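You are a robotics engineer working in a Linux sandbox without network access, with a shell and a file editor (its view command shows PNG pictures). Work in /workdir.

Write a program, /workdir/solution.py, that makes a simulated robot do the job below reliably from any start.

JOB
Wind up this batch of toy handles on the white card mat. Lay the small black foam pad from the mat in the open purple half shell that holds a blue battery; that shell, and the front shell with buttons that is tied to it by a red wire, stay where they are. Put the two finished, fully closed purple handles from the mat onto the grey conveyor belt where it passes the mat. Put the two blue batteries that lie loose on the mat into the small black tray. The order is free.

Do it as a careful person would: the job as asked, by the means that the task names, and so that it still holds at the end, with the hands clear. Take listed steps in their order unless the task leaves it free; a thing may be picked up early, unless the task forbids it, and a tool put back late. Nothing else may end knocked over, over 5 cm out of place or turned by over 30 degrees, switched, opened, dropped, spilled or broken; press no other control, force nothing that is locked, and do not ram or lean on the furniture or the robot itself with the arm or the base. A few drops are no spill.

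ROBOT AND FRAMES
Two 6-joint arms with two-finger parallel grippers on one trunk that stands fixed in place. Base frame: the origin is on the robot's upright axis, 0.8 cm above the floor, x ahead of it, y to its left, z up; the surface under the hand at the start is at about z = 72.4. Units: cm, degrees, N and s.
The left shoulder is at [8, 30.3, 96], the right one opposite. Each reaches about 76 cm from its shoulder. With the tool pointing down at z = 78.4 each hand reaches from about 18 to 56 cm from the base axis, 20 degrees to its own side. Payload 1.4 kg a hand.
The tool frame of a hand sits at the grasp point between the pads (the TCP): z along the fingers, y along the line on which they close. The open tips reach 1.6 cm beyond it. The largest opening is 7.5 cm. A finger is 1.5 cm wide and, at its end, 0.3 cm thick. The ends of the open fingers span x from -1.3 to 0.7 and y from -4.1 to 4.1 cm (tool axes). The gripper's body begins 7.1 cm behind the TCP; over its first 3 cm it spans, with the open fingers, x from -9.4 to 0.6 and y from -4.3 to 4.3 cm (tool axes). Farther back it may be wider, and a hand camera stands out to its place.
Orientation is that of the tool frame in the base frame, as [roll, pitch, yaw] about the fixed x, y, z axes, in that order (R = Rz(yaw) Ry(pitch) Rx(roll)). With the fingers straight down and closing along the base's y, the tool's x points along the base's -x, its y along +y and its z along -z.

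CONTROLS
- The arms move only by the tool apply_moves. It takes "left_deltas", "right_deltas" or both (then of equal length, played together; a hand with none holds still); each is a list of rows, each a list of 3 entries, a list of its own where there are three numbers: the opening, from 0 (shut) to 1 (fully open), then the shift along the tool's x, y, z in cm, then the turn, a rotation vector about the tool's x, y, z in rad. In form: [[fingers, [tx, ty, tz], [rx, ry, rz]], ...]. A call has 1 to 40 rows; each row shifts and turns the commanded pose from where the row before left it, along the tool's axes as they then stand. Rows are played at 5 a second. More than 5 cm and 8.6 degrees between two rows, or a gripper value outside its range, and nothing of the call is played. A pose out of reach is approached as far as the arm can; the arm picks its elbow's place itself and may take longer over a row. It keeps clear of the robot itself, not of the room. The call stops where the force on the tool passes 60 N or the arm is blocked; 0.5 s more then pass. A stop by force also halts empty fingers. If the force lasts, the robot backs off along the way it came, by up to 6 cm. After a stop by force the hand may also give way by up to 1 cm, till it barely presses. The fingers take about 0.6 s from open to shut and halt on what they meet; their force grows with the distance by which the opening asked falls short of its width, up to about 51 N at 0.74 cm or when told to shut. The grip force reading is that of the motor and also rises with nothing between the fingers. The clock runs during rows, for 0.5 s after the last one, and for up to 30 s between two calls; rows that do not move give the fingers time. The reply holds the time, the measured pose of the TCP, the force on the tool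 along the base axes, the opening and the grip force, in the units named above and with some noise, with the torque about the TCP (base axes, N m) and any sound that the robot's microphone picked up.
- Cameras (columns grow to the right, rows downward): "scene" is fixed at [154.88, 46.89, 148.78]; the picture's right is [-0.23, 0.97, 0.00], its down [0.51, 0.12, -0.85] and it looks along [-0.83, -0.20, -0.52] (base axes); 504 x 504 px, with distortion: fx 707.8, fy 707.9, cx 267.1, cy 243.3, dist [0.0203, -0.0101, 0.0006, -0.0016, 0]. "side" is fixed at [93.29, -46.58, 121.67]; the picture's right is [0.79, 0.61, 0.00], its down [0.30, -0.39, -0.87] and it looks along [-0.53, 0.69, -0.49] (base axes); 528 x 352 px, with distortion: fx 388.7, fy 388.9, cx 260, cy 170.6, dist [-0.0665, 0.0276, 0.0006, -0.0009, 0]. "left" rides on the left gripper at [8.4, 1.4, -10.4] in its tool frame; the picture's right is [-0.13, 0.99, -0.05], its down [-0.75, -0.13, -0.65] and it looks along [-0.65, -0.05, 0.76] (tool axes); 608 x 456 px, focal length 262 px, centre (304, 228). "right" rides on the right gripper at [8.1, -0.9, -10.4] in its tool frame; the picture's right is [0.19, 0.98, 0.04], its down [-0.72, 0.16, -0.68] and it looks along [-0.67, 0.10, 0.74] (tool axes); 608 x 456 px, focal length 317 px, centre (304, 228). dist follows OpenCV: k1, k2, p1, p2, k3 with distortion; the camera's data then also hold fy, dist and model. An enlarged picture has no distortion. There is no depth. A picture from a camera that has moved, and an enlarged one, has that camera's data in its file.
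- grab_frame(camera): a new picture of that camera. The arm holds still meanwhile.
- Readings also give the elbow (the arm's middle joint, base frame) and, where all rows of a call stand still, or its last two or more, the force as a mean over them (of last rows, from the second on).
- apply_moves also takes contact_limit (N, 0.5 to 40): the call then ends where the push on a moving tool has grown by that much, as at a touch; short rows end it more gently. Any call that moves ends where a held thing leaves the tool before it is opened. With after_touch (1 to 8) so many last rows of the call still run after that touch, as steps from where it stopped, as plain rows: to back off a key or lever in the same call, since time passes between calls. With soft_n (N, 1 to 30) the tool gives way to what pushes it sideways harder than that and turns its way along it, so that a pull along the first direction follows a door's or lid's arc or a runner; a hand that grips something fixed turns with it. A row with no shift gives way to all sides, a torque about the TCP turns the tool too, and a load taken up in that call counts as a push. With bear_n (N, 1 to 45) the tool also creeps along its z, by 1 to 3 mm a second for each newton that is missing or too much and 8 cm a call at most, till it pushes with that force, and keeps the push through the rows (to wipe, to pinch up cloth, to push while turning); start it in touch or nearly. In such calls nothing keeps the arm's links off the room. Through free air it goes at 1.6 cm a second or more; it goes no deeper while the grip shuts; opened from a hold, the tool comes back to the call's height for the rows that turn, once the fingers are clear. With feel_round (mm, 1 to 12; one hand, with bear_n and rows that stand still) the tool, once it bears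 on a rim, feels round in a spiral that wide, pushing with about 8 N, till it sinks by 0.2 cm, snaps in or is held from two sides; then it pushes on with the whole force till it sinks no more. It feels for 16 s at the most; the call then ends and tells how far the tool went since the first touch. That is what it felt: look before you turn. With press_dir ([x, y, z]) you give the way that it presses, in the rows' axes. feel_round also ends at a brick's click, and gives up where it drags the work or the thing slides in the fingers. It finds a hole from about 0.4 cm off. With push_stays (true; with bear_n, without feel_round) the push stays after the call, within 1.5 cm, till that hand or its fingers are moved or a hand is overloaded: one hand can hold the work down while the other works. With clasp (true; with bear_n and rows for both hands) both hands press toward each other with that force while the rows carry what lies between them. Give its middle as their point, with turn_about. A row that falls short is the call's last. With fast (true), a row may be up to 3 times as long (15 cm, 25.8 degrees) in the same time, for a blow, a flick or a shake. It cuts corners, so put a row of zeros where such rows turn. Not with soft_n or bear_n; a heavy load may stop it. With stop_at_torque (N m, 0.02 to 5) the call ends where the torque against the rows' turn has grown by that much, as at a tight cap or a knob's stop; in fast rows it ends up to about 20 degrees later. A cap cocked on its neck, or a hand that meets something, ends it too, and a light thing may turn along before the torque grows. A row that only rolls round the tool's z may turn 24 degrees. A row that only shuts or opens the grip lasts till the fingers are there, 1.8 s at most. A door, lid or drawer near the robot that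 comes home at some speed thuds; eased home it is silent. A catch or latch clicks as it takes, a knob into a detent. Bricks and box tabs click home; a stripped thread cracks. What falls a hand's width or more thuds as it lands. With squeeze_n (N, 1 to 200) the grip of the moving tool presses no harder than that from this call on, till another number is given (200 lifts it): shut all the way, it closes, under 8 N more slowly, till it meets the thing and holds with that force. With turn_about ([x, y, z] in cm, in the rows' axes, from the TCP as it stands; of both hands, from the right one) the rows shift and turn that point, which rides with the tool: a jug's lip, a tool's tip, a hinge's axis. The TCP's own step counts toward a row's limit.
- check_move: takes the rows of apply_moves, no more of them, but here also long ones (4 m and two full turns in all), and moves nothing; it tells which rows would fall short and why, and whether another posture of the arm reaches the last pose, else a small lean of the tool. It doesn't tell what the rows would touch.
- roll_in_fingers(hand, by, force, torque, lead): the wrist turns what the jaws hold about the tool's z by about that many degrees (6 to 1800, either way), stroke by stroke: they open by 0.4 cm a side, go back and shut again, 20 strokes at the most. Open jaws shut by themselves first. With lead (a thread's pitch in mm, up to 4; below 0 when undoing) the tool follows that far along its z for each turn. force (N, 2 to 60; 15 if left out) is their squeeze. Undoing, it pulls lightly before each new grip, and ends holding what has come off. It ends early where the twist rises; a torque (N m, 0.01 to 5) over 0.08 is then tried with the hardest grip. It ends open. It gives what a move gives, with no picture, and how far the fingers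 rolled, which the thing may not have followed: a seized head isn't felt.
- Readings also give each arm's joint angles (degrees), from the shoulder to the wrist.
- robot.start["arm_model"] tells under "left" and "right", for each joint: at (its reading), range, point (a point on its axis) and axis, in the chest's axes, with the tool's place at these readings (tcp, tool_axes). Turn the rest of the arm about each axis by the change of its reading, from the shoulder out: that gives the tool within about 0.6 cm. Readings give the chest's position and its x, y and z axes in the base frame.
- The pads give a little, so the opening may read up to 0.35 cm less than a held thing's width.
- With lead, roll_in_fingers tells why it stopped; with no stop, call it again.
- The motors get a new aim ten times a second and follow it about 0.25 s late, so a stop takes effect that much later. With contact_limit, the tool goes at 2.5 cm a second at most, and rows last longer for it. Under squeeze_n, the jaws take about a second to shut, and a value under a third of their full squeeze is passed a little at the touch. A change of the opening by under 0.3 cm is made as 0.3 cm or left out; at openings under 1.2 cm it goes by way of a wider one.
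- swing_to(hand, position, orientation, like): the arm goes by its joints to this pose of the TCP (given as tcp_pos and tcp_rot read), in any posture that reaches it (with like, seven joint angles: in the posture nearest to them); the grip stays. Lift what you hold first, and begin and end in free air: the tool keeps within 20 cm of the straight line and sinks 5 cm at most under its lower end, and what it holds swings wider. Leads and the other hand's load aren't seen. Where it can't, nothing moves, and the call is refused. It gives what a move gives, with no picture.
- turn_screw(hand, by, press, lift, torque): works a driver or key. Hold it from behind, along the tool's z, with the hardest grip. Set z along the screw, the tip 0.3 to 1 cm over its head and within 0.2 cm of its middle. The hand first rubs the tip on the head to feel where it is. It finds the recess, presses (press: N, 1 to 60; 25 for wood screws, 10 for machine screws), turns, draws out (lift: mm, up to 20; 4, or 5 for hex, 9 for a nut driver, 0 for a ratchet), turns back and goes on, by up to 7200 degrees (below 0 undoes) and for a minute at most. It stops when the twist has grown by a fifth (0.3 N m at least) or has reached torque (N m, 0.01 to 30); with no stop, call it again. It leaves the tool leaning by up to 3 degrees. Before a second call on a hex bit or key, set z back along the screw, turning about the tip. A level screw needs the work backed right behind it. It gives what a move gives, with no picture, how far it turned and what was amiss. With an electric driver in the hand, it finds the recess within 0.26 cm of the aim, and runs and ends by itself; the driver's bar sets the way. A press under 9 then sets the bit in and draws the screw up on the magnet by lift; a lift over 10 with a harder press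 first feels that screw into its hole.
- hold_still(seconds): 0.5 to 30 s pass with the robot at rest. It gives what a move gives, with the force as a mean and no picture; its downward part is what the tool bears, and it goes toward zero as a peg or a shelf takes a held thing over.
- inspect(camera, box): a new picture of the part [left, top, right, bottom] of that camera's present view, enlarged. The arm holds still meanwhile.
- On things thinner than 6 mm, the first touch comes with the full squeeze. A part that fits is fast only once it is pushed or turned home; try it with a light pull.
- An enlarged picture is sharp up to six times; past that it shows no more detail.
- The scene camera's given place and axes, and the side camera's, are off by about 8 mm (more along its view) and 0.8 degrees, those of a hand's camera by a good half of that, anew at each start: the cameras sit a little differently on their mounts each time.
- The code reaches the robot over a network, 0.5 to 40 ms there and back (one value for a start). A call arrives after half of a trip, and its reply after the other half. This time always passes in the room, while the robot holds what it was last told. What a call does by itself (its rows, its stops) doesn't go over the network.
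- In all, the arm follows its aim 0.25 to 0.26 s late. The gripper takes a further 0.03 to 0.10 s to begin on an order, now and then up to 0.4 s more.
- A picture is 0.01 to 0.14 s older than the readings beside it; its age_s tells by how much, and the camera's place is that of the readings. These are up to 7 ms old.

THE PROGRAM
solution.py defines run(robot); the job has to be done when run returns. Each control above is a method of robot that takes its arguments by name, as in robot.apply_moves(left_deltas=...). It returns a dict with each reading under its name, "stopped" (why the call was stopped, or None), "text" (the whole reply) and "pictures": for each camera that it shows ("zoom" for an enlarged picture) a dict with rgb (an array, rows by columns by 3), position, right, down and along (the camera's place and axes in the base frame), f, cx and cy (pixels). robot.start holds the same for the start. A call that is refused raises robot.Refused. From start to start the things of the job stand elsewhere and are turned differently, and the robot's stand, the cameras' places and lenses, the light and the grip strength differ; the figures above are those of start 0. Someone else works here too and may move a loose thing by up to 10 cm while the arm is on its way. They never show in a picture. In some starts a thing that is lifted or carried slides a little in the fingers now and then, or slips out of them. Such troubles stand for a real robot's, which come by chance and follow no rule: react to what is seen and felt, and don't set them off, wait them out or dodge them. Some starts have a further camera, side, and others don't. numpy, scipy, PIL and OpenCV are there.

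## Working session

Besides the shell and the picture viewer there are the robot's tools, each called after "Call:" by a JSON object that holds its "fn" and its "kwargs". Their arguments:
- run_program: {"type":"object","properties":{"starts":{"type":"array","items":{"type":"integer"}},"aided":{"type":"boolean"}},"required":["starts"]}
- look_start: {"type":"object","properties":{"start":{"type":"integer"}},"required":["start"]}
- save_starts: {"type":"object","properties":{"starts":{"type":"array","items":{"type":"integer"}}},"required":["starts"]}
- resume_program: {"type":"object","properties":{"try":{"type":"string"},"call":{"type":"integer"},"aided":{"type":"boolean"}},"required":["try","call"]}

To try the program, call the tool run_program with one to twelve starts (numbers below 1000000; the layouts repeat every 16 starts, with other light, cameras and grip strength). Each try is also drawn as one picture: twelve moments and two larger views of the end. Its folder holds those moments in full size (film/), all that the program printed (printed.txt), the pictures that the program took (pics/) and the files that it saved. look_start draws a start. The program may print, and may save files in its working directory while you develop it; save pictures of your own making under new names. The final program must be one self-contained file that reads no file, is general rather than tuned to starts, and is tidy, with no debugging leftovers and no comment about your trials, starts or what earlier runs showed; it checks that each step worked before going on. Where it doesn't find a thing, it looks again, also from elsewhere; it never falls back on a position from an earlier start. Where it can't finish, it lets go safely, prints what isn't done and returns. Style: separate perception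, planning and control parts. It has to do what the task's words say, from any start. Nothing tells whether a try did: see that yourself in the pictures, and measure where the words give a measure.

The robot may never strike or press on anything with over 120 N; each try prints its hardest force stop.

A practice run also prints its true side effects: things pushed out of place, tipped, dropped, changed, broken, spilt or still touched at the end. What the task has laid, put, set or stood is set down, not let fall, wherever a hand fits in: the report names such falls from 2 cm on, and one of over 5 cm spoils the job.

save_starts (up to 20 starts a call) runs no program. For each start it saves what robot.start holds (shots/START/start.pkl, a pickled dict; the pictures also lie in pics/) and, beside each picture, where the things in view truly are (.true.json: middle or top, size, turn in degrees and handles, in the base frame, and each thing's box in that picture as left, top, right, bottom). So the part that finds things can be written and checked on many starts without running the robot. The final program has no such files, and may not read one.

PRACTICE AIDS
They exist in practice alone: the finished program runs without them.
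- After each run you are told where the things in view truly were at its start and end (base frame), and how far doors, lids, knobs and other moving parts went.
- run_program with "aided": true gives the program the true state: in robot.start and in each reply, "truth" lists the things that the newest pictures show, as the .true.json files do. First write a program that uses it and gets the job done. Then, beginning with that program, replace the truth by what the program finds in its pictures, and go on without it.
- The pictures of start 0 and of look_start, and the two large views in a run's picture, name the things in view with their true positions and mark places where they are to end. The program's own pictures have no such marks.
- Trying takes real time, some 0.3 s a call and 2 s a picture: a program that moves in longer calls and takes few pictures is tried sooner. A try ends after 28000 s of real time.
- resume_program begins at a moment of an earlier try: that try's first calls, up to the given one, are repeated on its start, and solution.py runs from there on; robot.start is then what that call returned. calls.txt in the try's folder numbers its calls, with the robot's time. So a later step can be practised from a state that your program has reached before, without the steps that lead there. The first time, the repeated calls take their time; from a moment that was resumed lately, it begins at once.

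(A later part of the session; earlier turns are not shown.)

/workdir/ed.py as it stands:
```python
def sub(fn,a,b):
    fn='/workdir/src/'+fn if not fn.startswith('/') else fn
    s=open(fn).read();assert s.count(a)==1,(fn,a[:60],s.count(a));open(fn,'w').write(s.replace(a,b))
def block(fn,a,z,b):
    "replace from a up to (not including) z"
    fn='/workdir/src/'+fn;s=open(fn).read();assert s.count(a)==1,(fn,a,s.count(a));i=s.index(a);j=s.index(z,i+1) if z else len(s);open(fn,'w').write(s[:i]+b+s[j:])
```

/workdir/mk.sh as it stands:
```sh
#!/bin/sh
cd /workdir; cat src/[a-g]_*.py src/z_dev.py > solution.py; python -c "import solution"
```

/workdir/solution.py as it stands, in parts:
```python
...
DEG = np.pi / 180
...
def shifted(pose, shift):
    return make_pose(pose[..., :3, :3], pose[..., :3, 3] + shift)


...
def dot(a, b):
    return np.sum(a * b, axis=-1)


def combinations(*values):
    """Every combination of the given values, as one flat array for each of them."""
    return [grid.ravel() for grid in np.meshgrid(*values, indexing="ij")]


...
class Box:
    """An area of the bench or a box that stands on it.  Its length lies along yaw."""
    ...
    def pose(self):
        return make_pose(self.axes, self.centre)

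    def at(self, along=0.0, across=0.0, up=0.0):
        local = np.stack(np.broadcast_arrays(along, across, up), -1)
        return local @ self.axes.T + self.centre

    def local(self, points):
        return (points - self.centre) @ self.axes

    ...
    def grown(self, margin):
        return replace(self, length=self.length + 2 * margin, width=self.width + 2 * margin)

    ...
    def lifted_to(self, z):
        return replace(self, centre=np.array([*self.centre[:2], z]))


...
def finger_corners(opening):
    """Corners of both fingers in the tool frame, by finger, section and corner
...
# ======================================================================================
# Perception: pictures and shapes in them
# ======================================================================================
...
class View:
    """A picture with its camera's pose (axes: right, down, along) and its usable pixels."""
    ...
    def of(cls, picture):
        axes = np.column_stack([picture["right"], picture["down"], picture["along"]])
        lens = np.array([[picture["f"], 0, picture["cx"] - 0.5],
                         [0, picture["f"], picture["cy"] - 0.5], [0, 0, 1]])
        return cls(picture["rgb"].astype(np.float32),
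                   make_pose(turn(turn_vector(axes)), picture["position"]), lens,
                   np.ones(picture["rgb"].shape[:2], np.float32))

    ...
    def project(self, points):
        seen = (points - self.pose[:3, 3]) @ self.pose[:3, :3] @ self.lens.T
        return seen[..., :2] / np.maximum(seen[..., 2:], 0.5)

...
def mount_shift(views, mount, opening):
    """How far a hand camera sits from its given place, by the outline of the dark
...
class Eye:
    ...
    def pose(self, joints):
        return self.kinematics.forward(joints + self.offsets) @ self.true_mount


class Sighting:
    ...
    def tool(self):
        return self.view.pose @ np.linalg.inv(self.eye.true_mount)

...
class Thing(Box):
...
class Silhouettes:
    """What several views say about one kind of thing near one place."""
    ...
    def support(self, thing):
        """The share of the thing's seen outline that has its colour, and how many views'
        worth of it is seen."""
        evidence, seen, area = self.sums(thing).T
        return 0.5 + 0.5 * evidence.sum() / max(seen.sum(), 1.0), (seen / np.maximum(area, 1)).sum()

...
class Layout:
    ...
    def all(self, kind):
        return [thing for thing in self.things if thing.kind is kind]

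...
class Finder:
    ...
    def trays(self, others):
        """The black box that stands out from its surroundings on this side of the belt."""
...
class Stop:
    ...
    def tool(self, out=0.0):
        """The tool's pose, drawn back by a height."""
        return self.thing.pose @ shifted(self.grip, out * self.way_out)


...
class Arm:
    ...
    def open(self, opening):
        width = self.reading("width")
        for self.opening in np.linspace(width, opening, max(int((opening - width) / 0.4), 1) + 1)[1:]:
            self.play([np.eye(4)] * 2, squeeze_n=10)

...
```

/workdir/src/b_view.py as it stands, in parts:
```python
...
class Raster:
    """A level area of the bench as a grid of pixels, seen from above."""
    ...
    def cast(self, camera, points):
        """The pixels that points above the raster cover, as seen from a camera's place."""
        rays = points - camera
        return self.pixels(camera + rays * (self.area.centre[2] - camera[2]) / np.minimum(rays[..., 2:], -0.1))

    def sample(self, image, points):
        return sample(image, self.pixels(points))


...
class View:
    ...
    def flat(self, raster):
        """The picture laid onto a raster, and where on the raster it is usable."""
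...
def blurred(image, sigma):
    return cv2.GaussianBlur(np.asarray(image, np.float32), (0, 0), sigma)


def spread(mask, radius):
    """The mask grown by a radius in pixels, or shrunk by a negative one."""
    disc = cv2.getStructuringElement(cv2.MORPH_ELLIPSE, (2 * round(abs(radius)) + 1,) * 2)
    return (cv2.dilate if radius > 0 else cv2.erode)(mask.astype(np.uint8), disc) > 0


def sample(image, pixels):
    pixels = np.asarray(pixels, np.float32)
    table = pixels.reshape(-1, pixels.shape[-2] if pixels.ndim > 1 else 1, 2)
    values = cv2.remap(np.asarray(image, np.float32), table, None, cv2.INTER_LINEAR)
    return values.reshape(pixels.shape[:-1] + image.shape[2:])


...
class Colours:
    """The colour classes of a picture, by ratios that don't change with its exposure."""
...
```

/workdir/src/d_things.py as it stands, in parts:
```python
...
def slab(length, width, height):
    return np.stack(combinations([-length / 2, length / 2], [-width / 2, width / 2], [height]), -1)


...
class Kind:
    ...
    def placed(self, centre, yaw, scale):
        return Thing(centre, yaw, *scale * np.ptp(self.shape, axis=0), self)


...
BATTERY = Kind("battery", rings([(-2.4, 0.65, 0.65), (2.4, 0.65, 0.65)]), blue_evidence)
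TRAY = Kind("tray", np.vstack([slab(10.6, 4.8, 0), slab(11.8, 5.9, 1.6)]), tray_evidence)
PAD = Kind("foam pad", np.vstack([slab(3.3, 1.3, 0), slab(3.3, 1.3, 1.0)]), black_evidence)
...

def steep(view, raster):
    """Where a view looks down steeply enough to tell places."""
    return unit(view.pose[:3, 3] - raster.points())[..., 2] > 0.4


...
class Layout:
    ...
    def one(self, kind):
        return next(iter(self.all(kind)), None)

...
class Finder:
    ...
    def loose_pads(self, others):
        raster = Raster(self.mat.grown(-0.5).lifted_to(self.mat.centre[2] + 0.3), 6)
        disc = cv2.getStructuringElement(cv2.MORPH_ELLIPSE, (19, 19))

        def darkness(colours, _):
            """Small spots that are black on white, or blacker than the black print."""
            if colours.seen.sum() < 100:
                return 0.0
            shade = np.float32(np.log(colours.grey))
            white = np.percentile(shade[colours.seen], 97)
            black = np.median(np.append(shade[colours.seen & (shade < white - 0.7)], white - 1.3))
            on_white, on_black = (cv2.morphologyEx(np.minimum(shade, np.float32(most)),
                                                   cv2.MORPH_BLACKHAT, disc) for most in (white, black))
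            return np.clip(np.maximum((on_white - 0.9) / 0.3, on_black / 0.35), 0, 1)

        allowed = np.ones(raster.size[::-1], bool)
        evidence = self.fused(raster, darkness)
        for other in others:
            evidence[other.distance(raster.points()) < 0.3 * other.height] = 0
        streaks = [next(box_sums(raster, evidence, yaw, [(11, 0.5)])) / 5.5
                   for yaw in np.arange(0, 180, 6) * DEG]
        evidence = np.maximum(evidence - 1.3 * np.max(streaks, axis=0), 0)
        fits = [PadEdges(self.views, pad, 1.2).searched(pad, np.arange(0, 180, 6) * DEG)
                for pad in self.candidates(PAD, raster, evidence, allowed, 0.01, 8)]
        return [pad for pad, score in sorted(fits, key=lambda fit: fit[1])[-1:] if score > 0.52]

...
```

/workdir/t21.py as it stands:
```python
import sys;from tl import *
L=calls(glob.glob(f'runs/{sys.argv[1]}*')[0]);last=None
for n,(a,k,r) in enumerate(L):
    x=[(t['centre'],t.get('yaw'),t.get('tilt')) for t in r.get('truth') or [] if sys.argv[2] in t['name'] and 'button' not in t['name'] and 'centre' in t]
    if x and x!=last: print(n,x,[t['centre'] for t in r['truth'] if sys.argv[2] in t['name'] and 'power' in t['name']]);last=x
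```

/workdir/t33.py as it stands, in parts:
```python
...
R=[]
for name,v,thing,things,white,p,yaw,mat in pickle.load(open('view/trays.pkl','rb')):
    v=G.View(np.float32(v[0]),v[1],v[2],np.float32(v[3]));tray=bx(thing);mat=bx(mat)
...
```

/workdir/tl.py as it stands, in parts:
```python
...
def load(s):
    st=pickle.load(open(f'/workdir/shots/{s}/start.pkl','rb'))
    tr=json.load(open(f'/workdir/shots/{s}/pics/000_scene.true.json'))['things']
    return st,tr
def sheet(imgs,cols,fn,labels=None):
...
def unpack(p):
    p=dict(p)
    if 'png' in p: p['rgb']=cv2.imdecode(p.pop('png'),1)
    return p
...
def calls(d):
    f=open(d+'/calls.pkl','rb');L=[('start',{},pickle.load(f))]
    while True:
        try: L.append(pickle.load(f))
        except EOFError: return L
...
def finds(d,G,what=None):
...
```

```bash
cd /workdir && export OMP_NUM_THREADS=1 OPENBLAS_NUM_THREADS=1; python - <<'E'
from ed import *
sub('d_things.py','''def steep(view, raster):''','''class TrayRim:
    """In shadow the bench is as black as the tray, so the tray is placed by its rim:
    a thin, lighter line."""

    def __init__(self, views, tray):
        self.raster = Raster(tray.grown(3.5).lifted_to(tray.centre[2] + tray.height), 12)
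        self.layers = []
        for view in views:
            colours = Colours(*view.flat(self.raster))
            seen = colours.seen & ~colours.blue & steep(view, self.raster)
            ridge = cv2.morphologyEx(np.log(colours.grey), cv2.MORPH_TOPHAT, disc(4))
            maps = np.stack([np.clip(ridge / 0.15, 0, 1) * seen, seen], -1)
            self.layers.append((view.pose[:3, 3], blurred(maps, 1.0)))

    def sides(self, tray, shifts=np.zeros((1, 3))):
        """How much of each side shows as a line, and how much is seen, at each of the shifts."""
        corners = tray.grown(-0.1).corners()[[1, 3, 7, 5]]
        points = np.linspace(corners, np.roll(corners, -1, axis=0), 20)[2:-2].reshape(-1, 3)
        values = sum(sample(maps, self.raster.cast(camera, points + shifts[:, None]))
                     for camera, maps in self.layers)
        return values.reshape(len(shifts), -1, 4, 2).mean(1).transpose(2, 0, 1)

    def scores(self, tray, shifts):
        line, seen = self.sides(tray, shifts)
        return (line - 0.3 * seen).mean(1) - 0.02 * dot(shifts, shifts)

    def fitted(self, tray):
        """The tray where its rim fits best, and the share of its worst side that shows."""
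        steps = np.arange(-1.2, 1.21, 0.12)
        shifts = np.stack(combinations(steps, steps, steps[::2]), -1)
        turned = [replace(tray, yaw=tray.yaw + yaw) for yaw in np.arange(-6, 6.1, 1.5) * DEG]
        scores = np.array([self.scores(guess, shifts) for guess in turned])
        yaw, shift = np.unravel_index(scores.argmax(), scores.shape)
        tray = replace(turned[yaw], centre=tray.centre + shifts[shift])
        line, seen = self.sides(tray)
        return tray, ((line + 0.1) / (seen + 0.15)).min() * (seen.mean() > 0.3)


def steep(view, raster):''')
sub('b_view.py','''def spread(mask, radius):
    """The mask grown by a radius in pixels, or shrunk by a negative one."""
    disc = cv2.getStructuringElement(cv2.MORPH_ELLIPSE, (2 * round(abs(radius)) + 1,) * 2)
    return (cv2.dilate if radius > 0 else cv2.erode)(mask.astype(np.uint8), disc) > 0
''','''def disc(radius):
    return cv2.getStructuringElement(cv2.MORPH_ELLIPSE, (2 * round(radius) + 1,) * 2)


def spread(mask, radius):
    """The mask grown by a radius in pixels, or shrunk by a negative one."""
    return (cv2.dilate if radius > 0 else cv2.erode)(mask.astype(np.uint8), disc(abs(radius))) > 0
''')
sub('d_things.py','''        disc = cv2.getStructuringElement(cv2.MORPH_ELLIPSE, (19, 19))
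''','')
sub('d_things.py','cv2.MORPH_BLACKHAT, disc)','cv2.MORPH_BLACKHAT, disc(9))')
sub('d_things.py','slab(11.8, 5.9, 1.6)','slab(11.9, 6.0, 1.6)')
E
./mk.sh; cat > t34.py <<'E'
import sys,time,types;from tl import *
import solution as G
G.DBG=lambda *a: None
E=[]
for d in sorted(sum((glob.glob(f'runs/{p}*') for p in sys.argv[1:]),[])):
    if not os.path.exists(d+'/finder.pkl'): continue
    L=calls(d);base=None
    for r in finds(d,G):
        k=r.mat.width/G.MAT_WIDTH
        if r.what=='layout':
            tr=[t for t in r.things if t.kind is G.TRAY]
            if not tr or base is not None: continue
            t0=time.time();old=tr[0];base,sh=G.TrayRim(r.views,G.TRAY.placed(old.centre,old.yaw,k)).fitted(G.TRAY.placed(old.centre,old.yaw,k))
            print(d[6:],'survey',round(sh,2),old.local(base.centre),round(time.time()-t0,1),end=' | ');base=base.lifted_to(old.centre[2])
        elif r.thing.kind is G.TRAY and len(r.things):
            held=r.things[-1];T=L[r.n][2]['truth']
            tt=[t for t in T if t['name']=='small parts tray' and 'centre' in t];tb=[t for t in T if t['name']=='spare battery']
            f,sh=G.TrayRim(r.views,base).fitted(base)
            if not tt or not tb: print('%.2f'%sh,base.local(f.centre),end=' | ');continue
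            b=max(tb,key=lambda t:t['centre'][2]);true=np.array(b['centre'])-tt[0]['centre']
            e=[(held.at(up=held.height/2)-x.at(up=.72*k)-true)@base.axes for x in (old,base,r.found or old,f)];E.append(e)
            print('%.2f'%sh,e[1],e[3],end=' | ')
    print()
E=np.array(E);E=E[np.abs(E[:,1]).max(1)<1.6];print('old survey, rim survey, colour track, rim track');print(E.mean(0),np.sqrt((E**2).mean(0)),np.abs(E).max(0))
E
python t34.py 012 013 014 016 017
```

```text
12_start0 survey 0.74 [-0.12 -0.    0.  ] 1.4 | 0.55 [-0.28  0.03  0.15] [-0.28  0.03  0.15] | 0.79 [-0.27 -0.1  -0.02] [ 0.09 -0.09 -0.26] | 
12_start11 survey 0.79 [0. 0. 0.] 1.1 | 0.75 [ 0.23  0.58 -0.5 ] [ 0.35  0.59 -0.26] | 0.67 [-0.08  0.63  0.09] [-0.16  0.02  0.33] | 
13_start13 survey 0.45 [0.13 0.11 0.  ] 1.1 | 0.71 [ 0.4  -0.06 -0.34] [ 0.14 -0.28 -0.34] | 0.48 [ 0.5   0.19 -0.39] [ 0.5   0.19 -0.39] | 
13_start2 survey 0.62 [-0.12  0.12  0.  ] 1.0 | 0.63 [ 0.27 -0.25 -0.1 ] [ 0.14 -0.13 -0.1 ] | 0.78 [ 0.24  0.07 -0.11] [-0.    0.18 -0.11] | 
13_start27 survey 0.61 [ 0.13 -0.11  0.  ] 1.1 | 0.41 [ 0.18  0.38 -0.07] [0.3  0.27 0.17] | 0.60 [-0.14  0.47 -0.03] [-0.01  0.35  0.21] | 
13_start4 survey 0.7 [0. 0. 0.] 1.1 | 0.46 [ 0.33 -0.42 -0.26] [ 0.16 -0.44 -0.02] | 0.47 [ 0.61 -0.57 -0.03] [ 0.41 -0.42  0.45] | 
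14_start17 survey 0.68 [-0.12 -0.02  0.  ] 1.1 | 0.43 [-0.14  0.26 -0.  ] [-0.5  0.2 -0. ] | 0.61 [-0.13 -0.02 -0.22] [-0.18 -0.51 -0.46] | 
14_start21 survey 0.33 [-0.  0.  0.] 1.0 | 0.65 [-0.99  0.06 -0.54] [-1.21 -0.09 -0.78] | 0.63 [0.58 0.09 0.08] [ 0.7   0.11 -0.16] | 
14_start22 survey 0.73 [0. 0. 0.] 1.0 | 0.47 [-0.14 -0.25 -0.19] [ 0.11 -0.16 -0.43] | 0.77 [-0.12 -0.41 -0.11] [ 0.   -0.42 -0.35] | 
14_start23 survey 0.72 [-0.35  0.14 -0.24] 1.1 | 0.57 [-0.96 -0.   -0.07] [-0.77 -0.16  0.17] | 0.23 [-4.91  0.83 -0.2 ] [-4.31 -0.32 -0.2 ] | 
14_start24 survey 0.61 [0.01 0.12 0.  ] 1.0 | 0.67 [0.17 0.11 0.03] [ 0.31  0.46 -0.93] | 0.84 [-0.22 -0.4   0.52] [-0.45 -0.14 -0.44] | 
14_start25 survey 0.35 [-0.12  0.01  0.  ] 1.0 | 0.70 [-0.47 -0.1   0.18] [ 0.15  0.22 -0.3 ] | 0.69 [ 0.6  -0.02 -0.45] [ 0.48 -0.13 -0.45] | 
14_start30 survey 0.8 [-0. -0.  0.] 1.0 | 
14_start35 survey 0.57 [ 0.12 -0.    0.  ] 1.0 | 0.75 [-0.17  0.15 -0.03] [ 0.07  0.14 -0.27] | 0.74 [-0.14  0.17 -0.11] [-0.27 -0.07 -0.35] | 
16_start39 survey 0.36 [-0.06 -0.26  0.  ] 1.0 | 0.37 [-0.75  0.57 -0.21] [-0.3   0.18  0.03] | 0.27 [-0.58 -0.37  0.03] [-0.24 -0.35  0.27] | 
17_start26 survey 0.79 [ 0. -0.  0.] 1.0 | 0.82 [-0.04 -0.49 -0.22] [ 0.08 -0.49 -0.22] | 0.72 [ 0.04  0.12 -0.03] [ 0.04  0.12 -0.03] | 
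17_start28 survey 0.5 [-0.24  0.03  0.  ] 1.0 | 0.73 [ 0.12 -0.34 -0.03] [-0.1  -0.08 -0.03] | 0.50 [ 0.03 -0.3   0.01] [-0.07 -0.05 -0.23] | 0.77 [ 0.24 -0.48 -0.41] [ 0.13 -0.35  0.31] | 
17_start31 survey 0.63 [ 0.12 -0.01  0.  ] 1.0 | 0.80 [-0.24 -0.14  0.17] [-0.24 -0.14  0.17] | 0.76 [ 0.21 -0.39 -0.5 ] [ 0.21 -0.51 -0.26] | 
17_start38 survey 0.78 [0.01 0.12 0.  ] 1.0 | 0.45 [-0.05 -0.31 -0.2 ] [-0.18 -0.42  0.04] | 0.82 [-0.14 -0.38 -0.23] [-0.27 -0.48  0.01] | 
17_start46 survey 0.69 [-0.    0.12  0.  ] 1.0 | 0.62 [ 0.41 -0.19  0.07] [-0.19  0.17 -0.17] | 0.69 [ 0.54 -0.16 -0.61] [ 0.54 -0.04 -0.13] | 
17_start51 survey 0.58 [ 0.12 -0.    0.  ] 1.0 | 0.50 [-0.1   0.06 -0.06] [-0.1   0.06 -0.06] | 0.36 [0.06 0.08 0.04] [ 0.3  -0.04  0.28] | 
old survey, rim survey, colour track, rim track
[[-0.03 -0.04 -0.12]
 [-0.01 -0.05 -0.12]
 [-0.16 -0.04 -0.12]
 [-0.01 -0.07 -0.12]] [[0.43 0.3  0.25]
 [0.38 0.31 0.25]
 [0.51 0.29 0.25]
 [0.36 0.28 0.32]] [[1.31 0.63 0.61]
 [0.99 0.63 0.61]
 [1.46 0.52 0.61]
 [1.21 0.59 0.93]]
```

```bash
cd /workdir && export OMP_NUM_THREADS=1 OPENBLAS_NUM_THREADS=1; cat > t35.py <<'E'
import sys,time,types;from tl import *
import solution as G
from dataclasses import replace
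G.DBG=lambda *a: None
K={k.name:k for k in vars(G).values() if isinstance(k,G.Kind)}
def bx(b): return None if b is None else G.Box(*b[1:]) if b[0] is None else G.Thing(*b[1:],K[b[0]])
rng=np.random.default_rng(int(sys.argv[1]));O=[]
for name,v,thing,things,white,p,yaw,mat in pickle.load(open('view/trays.pkl','rb'))[int(sys.argv[1])::2]:
    if name=='014_start23#59': continue
    v=G.View(np.float32(v[0]),v[1],v[2],np.float32(v[3]));t=bx(thing);mat=bx(mat);others=[bx(x) for x in things]
    t=G.TRAY.placed(t.centre,t.yaw,mat.width/G.MAT_WIDTH)
    for _ in range(2): t=G.TrayRim([v],t).fitted(t)[0].lifted_to(t.centre[2])
    for j in range(14):
        dist=0.3 if j==0 else rng.uniform(1.5,6);a=rng.uniform(0,7) if j%2 else rng.choice([0,np.pi])+rng.normal()*.2
        g=replace(t,centre=t.at(dist*np.cos(a),dist*np.sin(a)),yaw=t.yaw+rng.normal()*2*G.DEG)
        R=G.TrayRim([v],g);f,worst=R.fitted(g);line,seen=R.sides(f);f=f.lifted_to(t.centre[2])
        col=G.Silhouettes([v],white,f,others).support(f)[0]
        O.append((j,*np.abs(t.local(f.centre)[:2]),worst,line.sum()/seen.sum(),col))
np.save(f'view/o{sys.argv[1]}.npy',O)
E
python t35.py 0 & python t35.py 1; wait; python - <<'E'
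from tl import *
O=np.vstack([np.load(f'view/o{i}.npy') for i in(0,1)])
T=O[O[:,0]==0];F=O[(O[:,0]>0)&(np.hypot(O[:,1],O[:,2])>1.0)]
for c,n in((3,'worst'),(4,'mean'),(5,'col')): print(n,'true',np.sort(T[:,c])[:8],'false',np.percentile(F[:,c],[50,70,80,90,95,100]))
for th in((.2,.45,.7),(.25,.5,.75),(.3,.5,.75),(.35,.5,.8),(.4,.55,.8)): print(th,(T[:,3:]>th).all(1).mean(),(F[:,3:]>th).all(1).mean(),len(F))
E
```

```text
worst true [0.27 0.37 0.38 0.41 0.41 0.46 0.46 0.47] false [0.2  0.25 0.29 0.36 0.45 0.67]
mean true [0.64 0.64 0.66 0.68 0.69 0.7  0.74 0.79] false [0.48 0.55 0.6  0.66 0.71 0.93]
col true [0.81 0.83 0.84 0.85 0.86 0.86 0.87 0.88] false [0.71 0.81 0.85 0.89 0.92 0.98]
(0.2, 0.45, 0.7) 1.0 0.2627118644067797 472
(0.25, 0.5, 0.75) 1.0 0.1038135593220339 472
(0.3, 0.5, 0.75) 0.975 0.06567796610169492 472
(0.35, 0.5, 0.8) 0.975 0.038135593220338986 472
(0.4, 0.55, 0.8) 0.925 0.02754237288135593 472
```

```bash
cd /workdir && export OMP_NUM_THREADS=1 OPENBLAS_NUM_THREADS=1; cat > t36.py <<'E'
import sys,time,types;from tl import *
import solution as G
G.DBG=lambda *a: None
E=[];I=[];N=[]
for d in sorted(sum((glob.glob(f'runs/{p}*') for p in sys.argv[1:]),[])):
    if not os.path.exists(d+'/finder.pkl'): continue
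    L=calls(d)
    for r in finds(d,G,'track'):
        k=r.mat.width/G.MAT_WIDTH
        if r.thing.kind is G.TRAY and len(r.things):
            held=r.things[-1];T=L[r.n][2]['truth']
            tt=[t for t in T if t['name']=='small parts tray' and 'centre' in t];tb=[t for t in T if t['name']=='spare battery']
            if not tt or not tb: continue
            base=G.TRAY.placed(r.thing.centre,r.thing.yaw,k);f,sh=G.TrayRim(r.views,base).fitted(base)
            b=max(tb,key=lambda t:t['centre'][2]);true=np.array(b['centre'])-tt[0]['centre']
            S=G.Silhouettes(r.views,r.white,held,[t for t in r.things[:-1] if t.kind is G.BATTERY][:0]);h=S.fitted(held);sh,seen=S.support(h)
            sg=np.sign(held.local(r.views[0].pose[:3,3])[0])
            e=[((x.at(up=held.height/2)-f.at(up=.72*k)-true)@held.axes)[:2]*sg for x in (held,h)]
            if abs(e[0]).max()>2: continue
            E.append(e);print(d[6:],r.n,'%.2f %.2f'%(sh,seen),e[0],e[1],round((h.yaw-held.yaw)/G.DEG))
            v=r.views[0];a=u8(v.rgb*(0.5+0.5*v.usable[...,None]))
            for t,c in((held,(255,0,0)),(h,(0,255,0))): cv2.polylines(a,[cv2.convexHull(v.project(t.points()).astype(np.int32))],True,c,1)
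            x,y=v.project(held.centre).astype(int);I.append(a[y-130:y+80,x-70:x+70].copy());N.append(d[6:8]+'_'+d.split('start')[1])
E=np.array(E);print(E.mean(0),E.std(0));sheet(I,10,'view/s.png',N)
E
python t36.py 012 013 014 016 017 | tail -42
```

```text
12_start0 62 0.99 0.68 [ 0.14 -0.04] [-0.04  0.09] -4
12_start11 42 1.00 0.81 [0.56 0.4 ] [0.05 0.02] 3
12_start11 60 0.86 0.77 [-0.14  0.06] [ 0.5  -0.08] 3
13_start13 43 0.88 0.47 [-0.26  0.28] [-0.21  0.49] -14
13_start13 62 0.84 0.58 [-0.54  0.12] [-0.6  -0.44] 14
13_start2 41 0.95 0.44 [-0.05  0.13] [-0.23  0.43] -14
13_start2 58 0.95 0.49 [ 0.2  -0.12] [0.21 0.38] -15
13_start27 44 1.00 0.84 [0.4  0.03] [-0.01 -0.1 ] -1
13_start27 62 0.92 0.83 [0.07 0.4 ] [0.38 0.05] 0
13_start4 40 0.96 0.80 [0.13 0.45] [-0.12 -0.02] 1
13_start4 58 0.90 0.77 [-0.28  0.48] [ 0.52 -0.  ] -2
14_start17 41 1.00 0.75 [0.52 0.13] [ 0.16 -0.05] 1
14_start17 61 0.90 0.45 [ 0.01 -0.46] [-0.08 -0.63] 22
14_start21 40 0.91 0.78 [-1.14  0.41] [-0.79 -0.05] 0
14_start21 59 0.93 0.67 [-0.67 -0.01] [-0.33 -0.11] 3
14_start22 43 0.87 0.58 [0.01 0.19] [-0.24 -0.37] 14
14_start22 62 0.94 0.82 [0.36 0.38] [ 0.19 -0.03] 1
14_start23 43 0.87 0.60 [-0.79  0.01] [ 0.02 -0.53] 12
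14_start24 47 0.94 0.63 [-0.52 -0.19] [-0.92 -0.17] 11
14_start24 65 1.00 0.81 [-0.49  0.16] [-0.35  0.09] -2
14_start25 43 0.96 0.78 [0.25 0.09] [-0.38  0.06] -4
14_start25 65 0.80 0.57 [-0.41  0.28] [-0.79 -0.52] 14
14_start35 46 0.92 0.67 [-0.14 -0.07] [-0.34  0.11] -3
14_start35 95 0.91 0.68 [-0.2   0.15] [-0.14  0.41] -6
16_start39 40 0.82 0.82 [-0.42  0.26] [-0.12 -0.1 ] 3
16_start39 59 0.96 0.82 [-0.53 -0.14] [-0.39 -0.07] -1
17_start26 40 0.89 0.50 [0.13 0.47] [-0.08  0.35] -10
17_start26 59 0.95 0.77 [-0.04 -0.11] [ 0.12 -0.03] 1
17_start28 41 0.95 0.78 [0.13 0.  ] [-0.18 -0.04] 4
17_start28 82 0.86 0.58 [0.12 0.04] [-0.33  0.54] -11
17_start28 102 0.85 0.40 [-0.01  0.37] [0.1  0.67] -14
17_start31 39 0.97 0.74 [ 0.28 -0.03] [-0.2   0.13] -4
17_start31 58 0.91 0.63 [-0.09  0.5 ] [-0.21 -0.24] 12
17_start38 41 0.89 0.61 [0.39 0.23] [ 0.25 -0.42] 12
17_start38 59 0.94 0.81 [0.42 0.38] [ 0.11 -0.01] 2
17_start46 45 0.84 0.81 [ 0.25 -0.03] [-0.06 -0.05] -1
17_start46 66 0.88 0.59 [-0.47 -0.15] [0.04 0.28] -10
17_start51 40 0.92 0.70 [ 0.04 -0.1 ] [ 0.03 -0.13] 2
17_start51 58 0.94 0.70 [ 0.18 -0.22] [0.11 0.1 ] -4
[[-0.07  0.11]
 [-0.1   0.  ]] [[0.38 0.23]
 [0.32 0.29]]
```

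View /workdir/view/s.png

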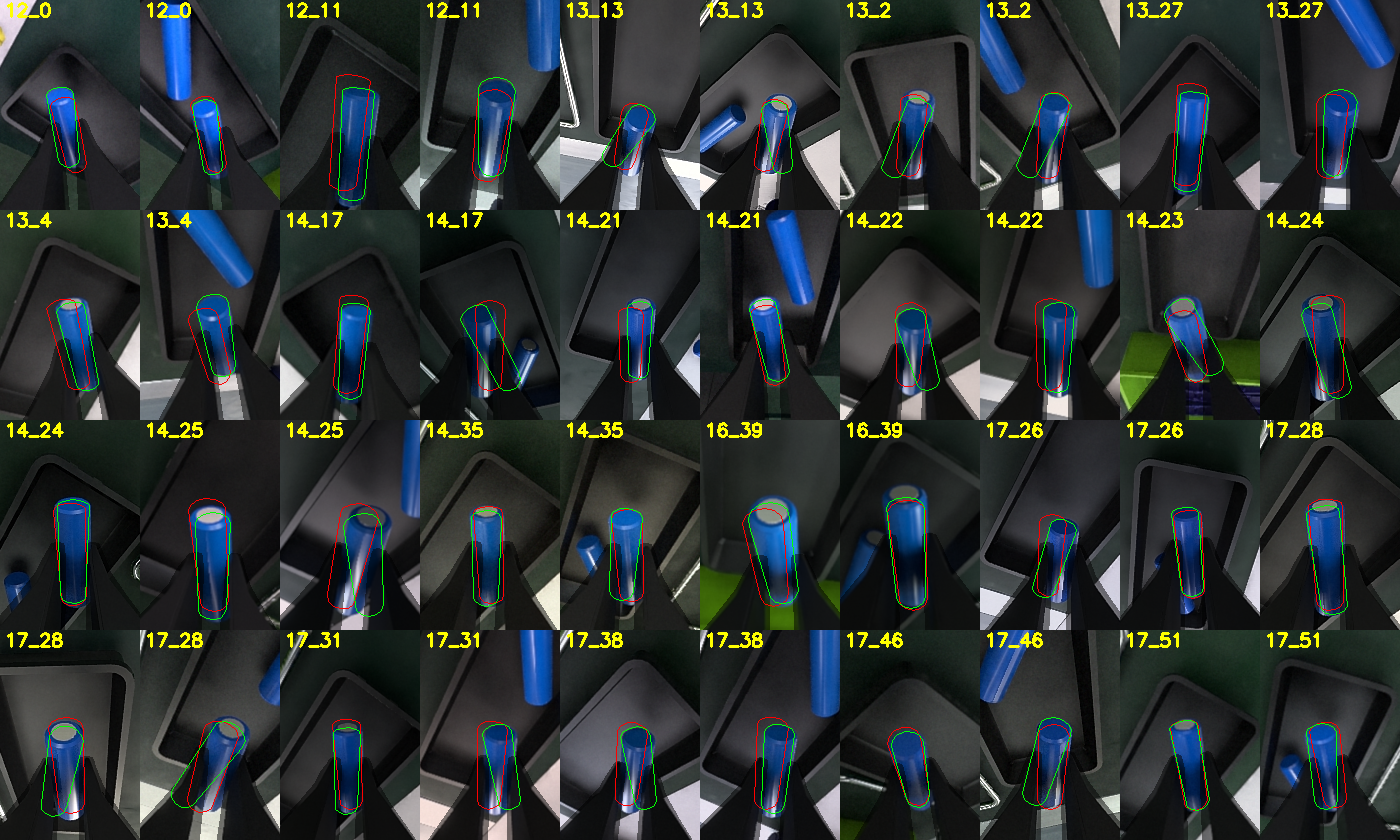

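```bash
cd /workdir && export OMP_NUM_THREADS=1 OPENBLAS_NUM_THREADS=1; cat > t37.py <<'E'
import sys,time,types;from tl import *
import solution as G
from dataclasses import replace
I=[];N=[]
for d in sys.argv[1:]:
    L=calls('runs/'+d);st=L[0][2];side='left'
    given=np.linalg.inv(tool(st,side))@G.View.of(unpack(st['pictures'][side])).pose
    V=[];w=7.5
    for n,(a,k,r) in enumerate(L):
        w=r.get(side+'_width',w)
        if a=='inspect' and k['camera']==side and k['box'][0]==0: V.append((n,w,G.View.of(pic(L,n))))
    sh=G.mount_shift([v for n,w,v in V if w>7][1:4],given,7.5);mount=G.shifted(given,sh);print(d,given[:3,3],sh)
    for n,w,v in [[x for x in V if lo<x[1]<hi][j] for lo,hi,j in((7,8,1),(2.5,3.5,0),(1.6,2.1,0))]:
        own=replace(v,pose=mount);a=cv2.resize(u8(255*(v.rgb/255)**.6),None,fx=2,fy=2)
        for f in G.finger_corners(w):
            for c in range(4): cv2.polylines(a,[(own.project(f[:5,c])*2+.5).round().astype(np.int32)],False,(255,0,0),1)
        x,y=(own.project(np.zeros(3))*2).astype(int);h=330 if w>7 else 190;I.append(a[y-90:y+170,x-h:x+h].copy())
I=[np.hstack(I[i:i+3]) for i in range(0,len(I),3)];sheet(I,1,'view/s.png',sys.argv[1:])
E
python t37.py 012_start11 013_start4 014_start21 017_start38
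```

```text
012_start11 [  8.99   0.68 -10.76] [ 0.3   0.18 -0.49]
013_start4 [  8.74   0.58 -10.66] [0.18 0.03 0.15]
014_start21 [  8.83   0.98 -10.67] [-0.58  0.29  0.88]
017_start38 [  8.38   0.88 -10.2 ] [ 0.06  0.04 -0.09]
```

View /workdir/view/s.png

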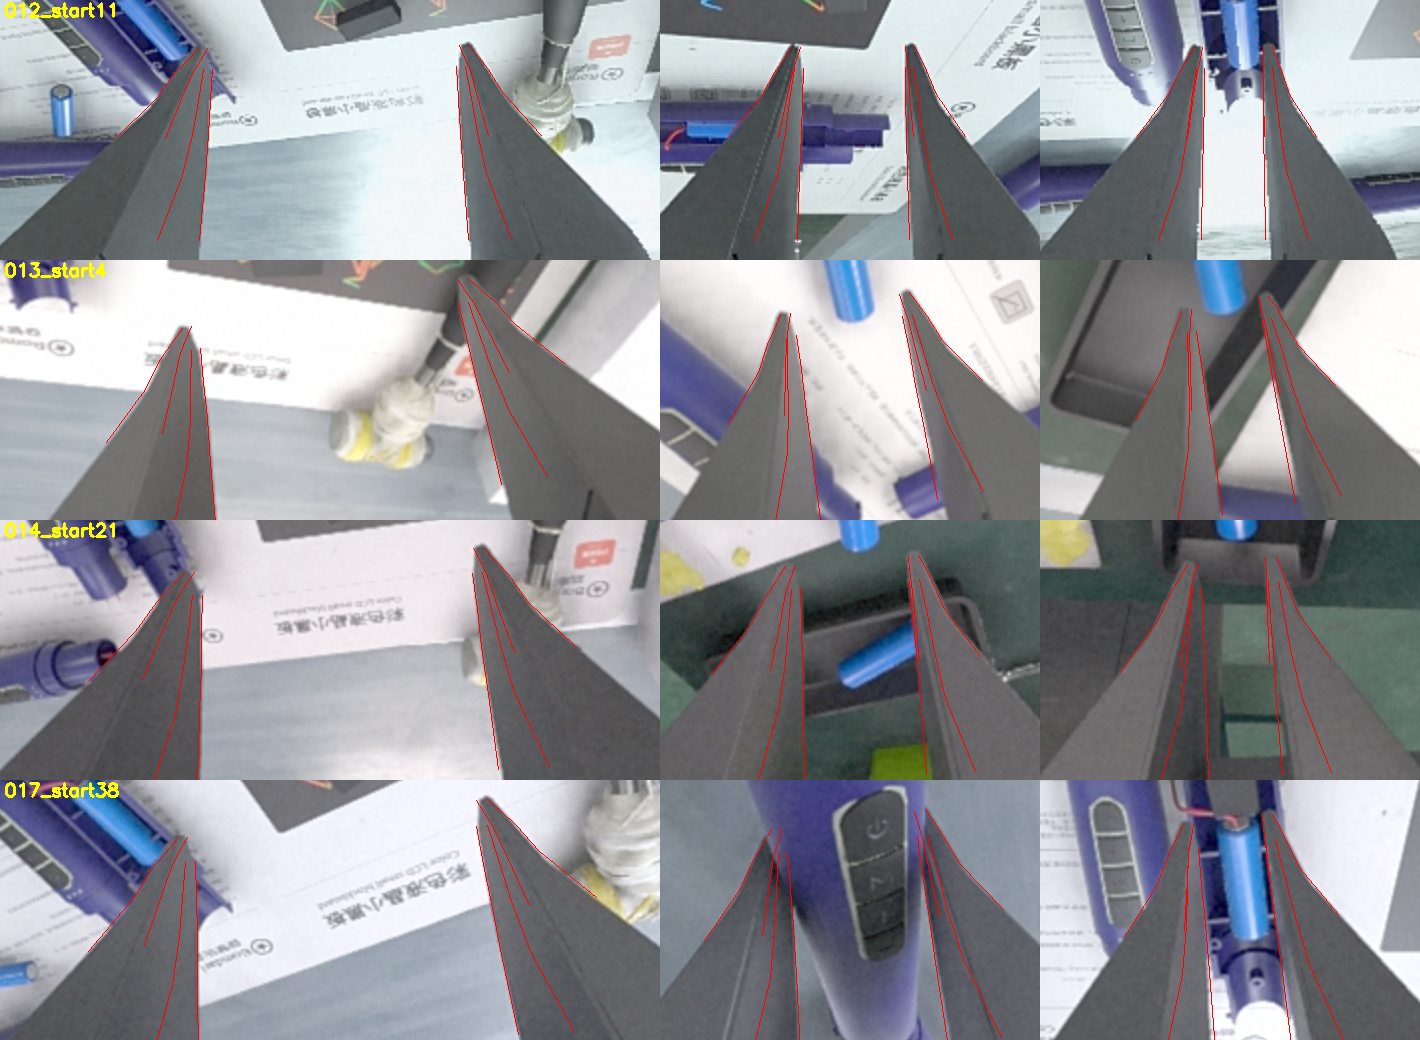

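```bash
cd /workdir && export OMP_NUM_THREADS=1 OPENBLAS_NUM_THREADS=1; python t21.py 017_start51 twelve | tail -14; grep -n "PLAN handle" runs/017_start51/dbg.txt; awk '/PLAN handle/{c++} c==2' runs/017_start51/dbg.txt | head -28 | cut -c1-150
```

```text
0 [([25.5, 14.8, 73.4], 11.0, 2)] []
97 [([25.7, 14.8, 73.4], 10.0, 8)] [[25.6, 16.8, 75.2]]
98 [([25.7, 14.7, 76.5], 10.0, 8)] [[25.5, 16.7, 78.3]]
99 [([65.9, 29.2, 75.9], -15.0, 4)] [[66.5, 31.1, 77.7]]
101 [([66.0, 29.1, 74.5], -15.0, 4)] [[66.5, 31.0, 76.3]]
103 [([65.8, 29.1, 73.6], -15.0, 4)] [[66.4, 31.0, 75.4]]
104 [([65.9, 29.1, 73.2], -15.0, 3)] [[66.5, 31.0, 75.0]]
105 [([66.0, 29.1, 73.2], -15.0, 3)] [[66.6, 31.0, 75.0]]
106 [([66.8, 28.9, 73.2], -15.0, 29)] [[68.1, 30.6, 74.8]]
107 [([67.1, 28.8, 73.2], -14.0, 42)] [[68.8, 30.4, 74.6]]
108 [([67.7, 28.6, 73.2], -12.0, 66)] [[69.9, 30.0, 74.0]]
109 [([69.6, 27.9, 73.2], 157.0, 135)] [[71.5, 29.5, 72.1]]
80:PLAN handle left a12>12 b8 open4.8 m8 @-13.7,6.7,0 c1.5 lift2.5 [51.44  8.13 71.14] [61.09  8.94 70.84]
104:PLAN handle left a12>19 b0 open4.8 m9 @5.9,11.8,-15 c1.8 lift3.0 [25.36 14.43 71.14] [66.26 28.44 70.84]
PLAN handle left a12>19 b0 open4.8 m9 @5.9,11.8,-15 c1.8 lift3.0 [25.36 14.43 71.14] [66.26 28.44 70.84]
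  #89 l p3.0 [24.15 14.2  78.46] err [-0.    0.13  0.24] Fz 2.6 w 4.77 pl 0.81 sag 0.11
  #90 sight 45 slack [-0.05 -0.42 -0.15  0.15 -0.17  0.11]
track handle 0.98 0.99 [ 0.02 -0.06  0.  ] 0
  #91 l p0.8 [24.57 14.3  76.73] err [-0.02  0.04  0.06] Fz -0.3 w 4.77 pl 0.81 sag 0.08
  #92 sight 32 slack [-0.03 -0.45 -0.22  0.19 -0.19 -0.07]
track handle 0.97 1.0 [ 0.04 -0.02  0.  ] 0
  #93 l p0.4 [24.74 14.36 75.91] err [-0.02  0.13  0.07] Fz 2.0 w 4.77 pl 0.81 sag 0.04
  #94 l p0.4 [24.92 14.4  75.1 ] err [-0.09  0.1  -0.04] Fz 1.5 w 4.77 pl 0.81 sag 0.06
  #95 l p0.4 [25.09 14.44 74.28] err [-0.04 -0.03 -0.08] Fz 2.0 w 4.77 pl 0.81 sag 0.1
  #96 l p0.4 [25.26 14.48 73.46] err [0.03 0.05 0.06] Fz 2.3 w 4.77 pl 0.81 sag 0.07
  #97 shut w 3.09 31.0 [25.42 14.49 73.53]
  #98 l p0.8 [25.2  14.39 76.46] err [ 0.13 -0.17  0.14] Fz -3.1 w 3.09 pl 0.81 sag -0.0
  #99 l p1.6 [66.   28.51 76.44] err [-0.17 -0.1  -0.39] Fz 0.8 w 3.09 pl 0.79 sag 0.17
  #100 sight 0 slack [ 0.  0.  0.  0. -0.  0.]
  #101 l p0.8 [66.   28.51 75.14] err [-0.1  -0.   -0.27] Fz 1.3 w 3.09 pl 0.79 sag 0.31
  #102 sight 0 slack [ 0. -0.  0. -0. -0. -0.]
  #103 l p0.4 [65.95 28.51 74.  ] err [-0.2   0.05 -0.  ] Fz 1.0 w 3.09 pl 0.79 sag 0.31
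  #104 l p0.4 [66.   28.51 73.14] err [-0.17  0.08  0.43] Fz 3.0 w 3.09 pl 0.79 sag 0.09
  #105 l p0.4 [66.   28.51 73.14] err [-0.06  0.01  0.42] Fz 3.5 w 3.09 pl 0.79 sag -0.13
  #108 open 4.5 4.49
  #109 l p0.4 [64.34 28.97 78.14] err [ 0.42 -0.13 -0.47] Fz -2.3 w 4.49 pl 0.81 sag 0.1
  #110 sight 0 slack [0. 0. 0. 0. 0. 0.]
track handle 0.01 0.72 [-0.45  2.38  0.  ] -16
  #111 l p3.0 [33.82 31.21 86.14] err [ 0.42 -0.1   0.11] Fz -0.9 w 4.49 pl 0.81 sag 0.04
  #112 sight 152 slack [-0.07 -0.   -0.1  -0.   -0.05 -0.14]
  #113 l p3.0 [33.83 30.23 86.14] err [ 0.02 -0.    0.16] Fz -0.3 w 4.49 pl 0.81 sag -0.04
  #114 sight 139 slack [-0.02  0.13  0.01  0.33  0.15  0.24]
```

```bash
cd /workdir && export OMP_NUM_THREADS=1 OPENBLAS_NUM_THREADS=1; cat > t38.py <<'E'
# handle releases: lean, hand motion while opening, tilt history
import sys,re;from tl import *
for d in sorted(sum((glob.glob(f'runs/{p}*') for p in sys.argv[1:]),[])):
    L=calls(d);plan=None;err=None
    for line in open(d+'/dbg.txt'):
        if line.startswith('PLAN'): plan=line.split()
        m=re.search(r'err \[(.*?)\]',line)
        if m: err=float(m.group(1).split()[2])
        m=re.match(r'  #(\d+) open',line)
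        if m and plan[1]=='handle':
            n=int(m.group(1));s=plan[2];f=n
            while L[f][1].get('squeeze_n'): f-=1
            P=[tool(L[i][2],s) for i in range(f,n+1)];y=P[0][:3,1]*np.sign(P[0][2,1]);y[2]=0
            def h(i):
                T=[t for t in L[i][2].get('truth') or [] if t['name'].startswith('finished') and 'button' not in t['name'] and 'centre' in t]
                return min(T,key=lambda t:np.linalg.norm(t['centre']-P[0][:3,3]))
            print(d[6:],plan[3],plan[4],'ez',err,'hand',' '.join('%.2f/%.2f'%((p-P[0])[:3,3]@y,(p-P[0])[2,3]) for p in (P[1],P[-1])),'| thing',' '.join('%.1f/%.1f'%((np.array(h(i)['centre'])-h(f)['centre'])@y,h(i)['centre'][2]-h(f)['centre'][2]) for i in (f+1,n)),'tilt',[h(i)['tilt'] for i in range(f,n+2)])
E
python t38.py 013 014 016 017
```

```text
13_start13 a-24>-38 b0 ez 0.38 hand 0.21/0.47 0.21/0.47 | thing 0.4/0.0 0.4/0.0 tilt [13, 4, 4]
13_start13 a-20>-34 b0 ez 0.41 hand 0.25/0.28 0.25/0.28 | thing -0.0/0.0 -0.0/0.0 tilt [14, 17, 17]
13_start2 a20>34 b-16 ez 0.44 hand 0.30/0.39 0.30/0.39 | thing 0.2/0.0 0.2/0.0 tilt [11, 3, 3]
13_start2 a20>34 b0 ez 0.42 hand 0.40/0.40 0.40/0.40 | thing 1.2/-0.1 1.2/-0.1 tilt [14, 31, 14]
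13_start27 a-24>-45 b-8 ez 0.54 hand 0.17/0.45 0.17/0.45 | thing 1.1/-0.2 1.1/-0.2 tilt [22, 33, 22]
13_start27 a-24>-52 b-8 ez 0.89 hand 0.20/0.47 0.20/0.47 | thing 2.8/-0.2 2.8/-0.2 tilt [29, 110, 135]
13_start4 a20>41 b0 ez 0.81 hand 0.15/0.46 0.15/0.46 | thing 1.1/-0.2 1.1/-0.2 tilt [22, 32, 23]
13_start4 a16>30 b0 ez 0.4 hand 0.17/0.45 0.17/0.45 | thing 0.9/-0.1 0.9/-0.1 tilt [14, 22, 135]
14_start17 a-8>-8 b0 ez -0.08 hand -0.01/0.00 0.01/0.01 | thing 0.0/0.0 0.0/0.0 tilt [2, 2, 2, 2, 2]
14_start17 a-4>-4 b0 ez -0.18 hand 0.03/0.02 -0.01/-0.19 | thing 0.0/0.0 0.0/0.0 tilt [2, 2, 2, 2, 2]
14_start21 a12>19 b-16 ez 0.13 hand 0.30/0.12 0.40/0.10 | thing 0.6/0.0 0.7/0.0 tilt [7, 13, 17, 17, 17]
14_start21 a12>12 b0 ez 0.16 hand 0.01/0.02 0.00/0.01 | thing 0.0/0.0 0.0/0.0 tilt [2, 2, 2, 2, 2]
14_start22 a20>41 b0 ez 0.23 hand 0.23/0.37 0.12/0.56 | thing 0.7/0.0 0.6/0.0 tilt [20, 6, 3, 3, 3]
14_start23 a20>27 b8 ez 0.2 hand 0.39/0.16 0.76/0.46 | thing 0.6/0.0 0.6/0.0 tilt [3, 17, 17, 17, 20]
14_start23 a16>30 b-8 ez 1.78 hand -0.17/-1.58 0.06/-1.31 | thing -1.0/-0.3 -0.8/-0.3 tilt [33, 42, 51, 51, 12]
14_start23 a16>30 b-16 ez 0.16 hand 0.83/0.26 1.17/0.54 | thing 1.1/-0.3 1.1/-0.3 tilt [102, 140, 140, 140, 131]
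14_start24 a-16>-23 b-16 ez 0.19 hand 0.39/0.35 0.35/0.20 | thing 0.8/0.0 0.7/0.0 tilt [7, 20, 16, 16]
14_start24 a-16>-23 b0 ez 0.21 hand 0.02/-0.20 0.07/-0.06 | thing 0.1/-0.1 0.1/-0.1 tilt [8, 4, 3, 3, 3]
14_start25 a-20>-27 b0 ez 0.4 hand 0.02/0.00 -0.07/-0.24 | thing -0.1/0.0 -0.1/0.0 tilt [7, 3, 3, 3]
14_start25 a16>30 b-16 ez 0.23 hand 0.38/0.07 0.69/0.33 | thing 0.6/-0.1 1.0/-0.1 tilt [14, 13, 27, 27, 135]
14_start30 a-24>-31 b0 ez 0.14 hand 0.20/0.05 0.27/0.10 | thing 0.2/0.0 0.2/0.0 tilt [5, 2, 2, 2, 2]
14_start30 a-20>-34 b8 ez 0.18 hand 0.27/0.33 0.35/0.41 | thing 0.7/-0.2 0.7/-0.2 tilt [14, 17, 17, 17, 17]
14_start35 a12>12 b0 ez 0.12 hand 0.13/0.15 0.24/0.20 | thing 0.0/0.0 0.0/0.0 tilt [33, 33, 33, 33]
14_start35 a8>8 b0 ez 1.11 hand 0.26/-1.09 0.67/-0.96 | thing 0.3/0.0 0.3/0.0 tilt [134, 126, 126, 126, 147]
16_start39 a20>27 b0 ez 0.21 hand 0.34/0.18 0.60/0.43 | thing 0.6/-0.1 0.7/-0.1 tilt [7, 16, 17, 17, 17]
16_start39 a-16>-30 b8 ez 0.46 hand 0.28/0.36 0.39/0.39 | thing 0.7/-0.2 0.7/-0.1 tilt [14, 15, 15, 15, 15]
17_start26 a-12>-12 b0 ez 0.23 hand -0.01/0.05 0.00/0.05 | thing 0.2/0.0 0.4/0.0 tilt [18, 25, 33, 33, 33]
17_start26 a-4>-4 b0 ez -0.12 hand 0.01/0.04 0.01/0.05 | thing 0.0/0.0 0.0/0.0 tilt [2, 2, 2, 2, 2]
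17_start28 a-16>-30 b0 ez 0.14 hand 0.31/0.07 0.38/0.27 | thing 0.3/0.0 0.3/-0.1 tilt [12, 2, 2, 2, 2]
17_start28 a16>30 b16 ez 0.33 hand 0.21/0.29 0.18/0.31 | thing 0.7/-0.1 0.8/-0.1 tilt [14, 12, 15, 15, 135]
17_start31 a-16>-23 b8 ez 0.11 hand 0.06/0.07 0.09/0.13 | thing 0.1/-0.1 0.1/-0.1 tilt [6, 2, 2, 2, 2]
17_start31 a-20>-20 b-8 ez 0.02 hand -0.01/-0.11 0.01/-0.17 | thing 0.0/-0.1 0.0/-0.1 tilt [3, 3, 3, 3, 3]
17_start38 a20>41 b0 ez 0.37 hand 0.12/0.19 0.28/0.46 | thing 0.4/-0.1 0.3/-0.1 tilt [14, 6, 3, 3, 3]
17_start38 a20>34 b-8 ez 0.2 hand 0.17/0.41 0.20/0.28 | thing 0.7/-0.3 0.7/-0.3 tilt [13, 21, 20, 20, 20]
17_start46 a-20>-34 b-8 ez 0.23 hand 0.14/0.34 0.10/0.20 | thing 0.5/0.0 0.5/0.0 tilt [13, 3, 3, 3, 3]
17_start46 a-20>-34 b8 ez 0.2 hand 0.26/0.47 0.18/0.39 | thing 0.5/0.0 0.5/0.0 tilt [14, 2, 2, 2, 2]
17_start51 a12>12 b8 ez 0.13 hand 0.12/0.05 0.43/0.02 | thing -0.1/0.0 -0.1/0.0 tilt [3, 2, 2, 2, 2]
17_start51 a12>19 b0 ez 0.42 hand 0.55/0.02 1.12/0.23 | thing 0.8/0.0 1.7/0.0 tilt [3, 29, 42, 66, 135]
```

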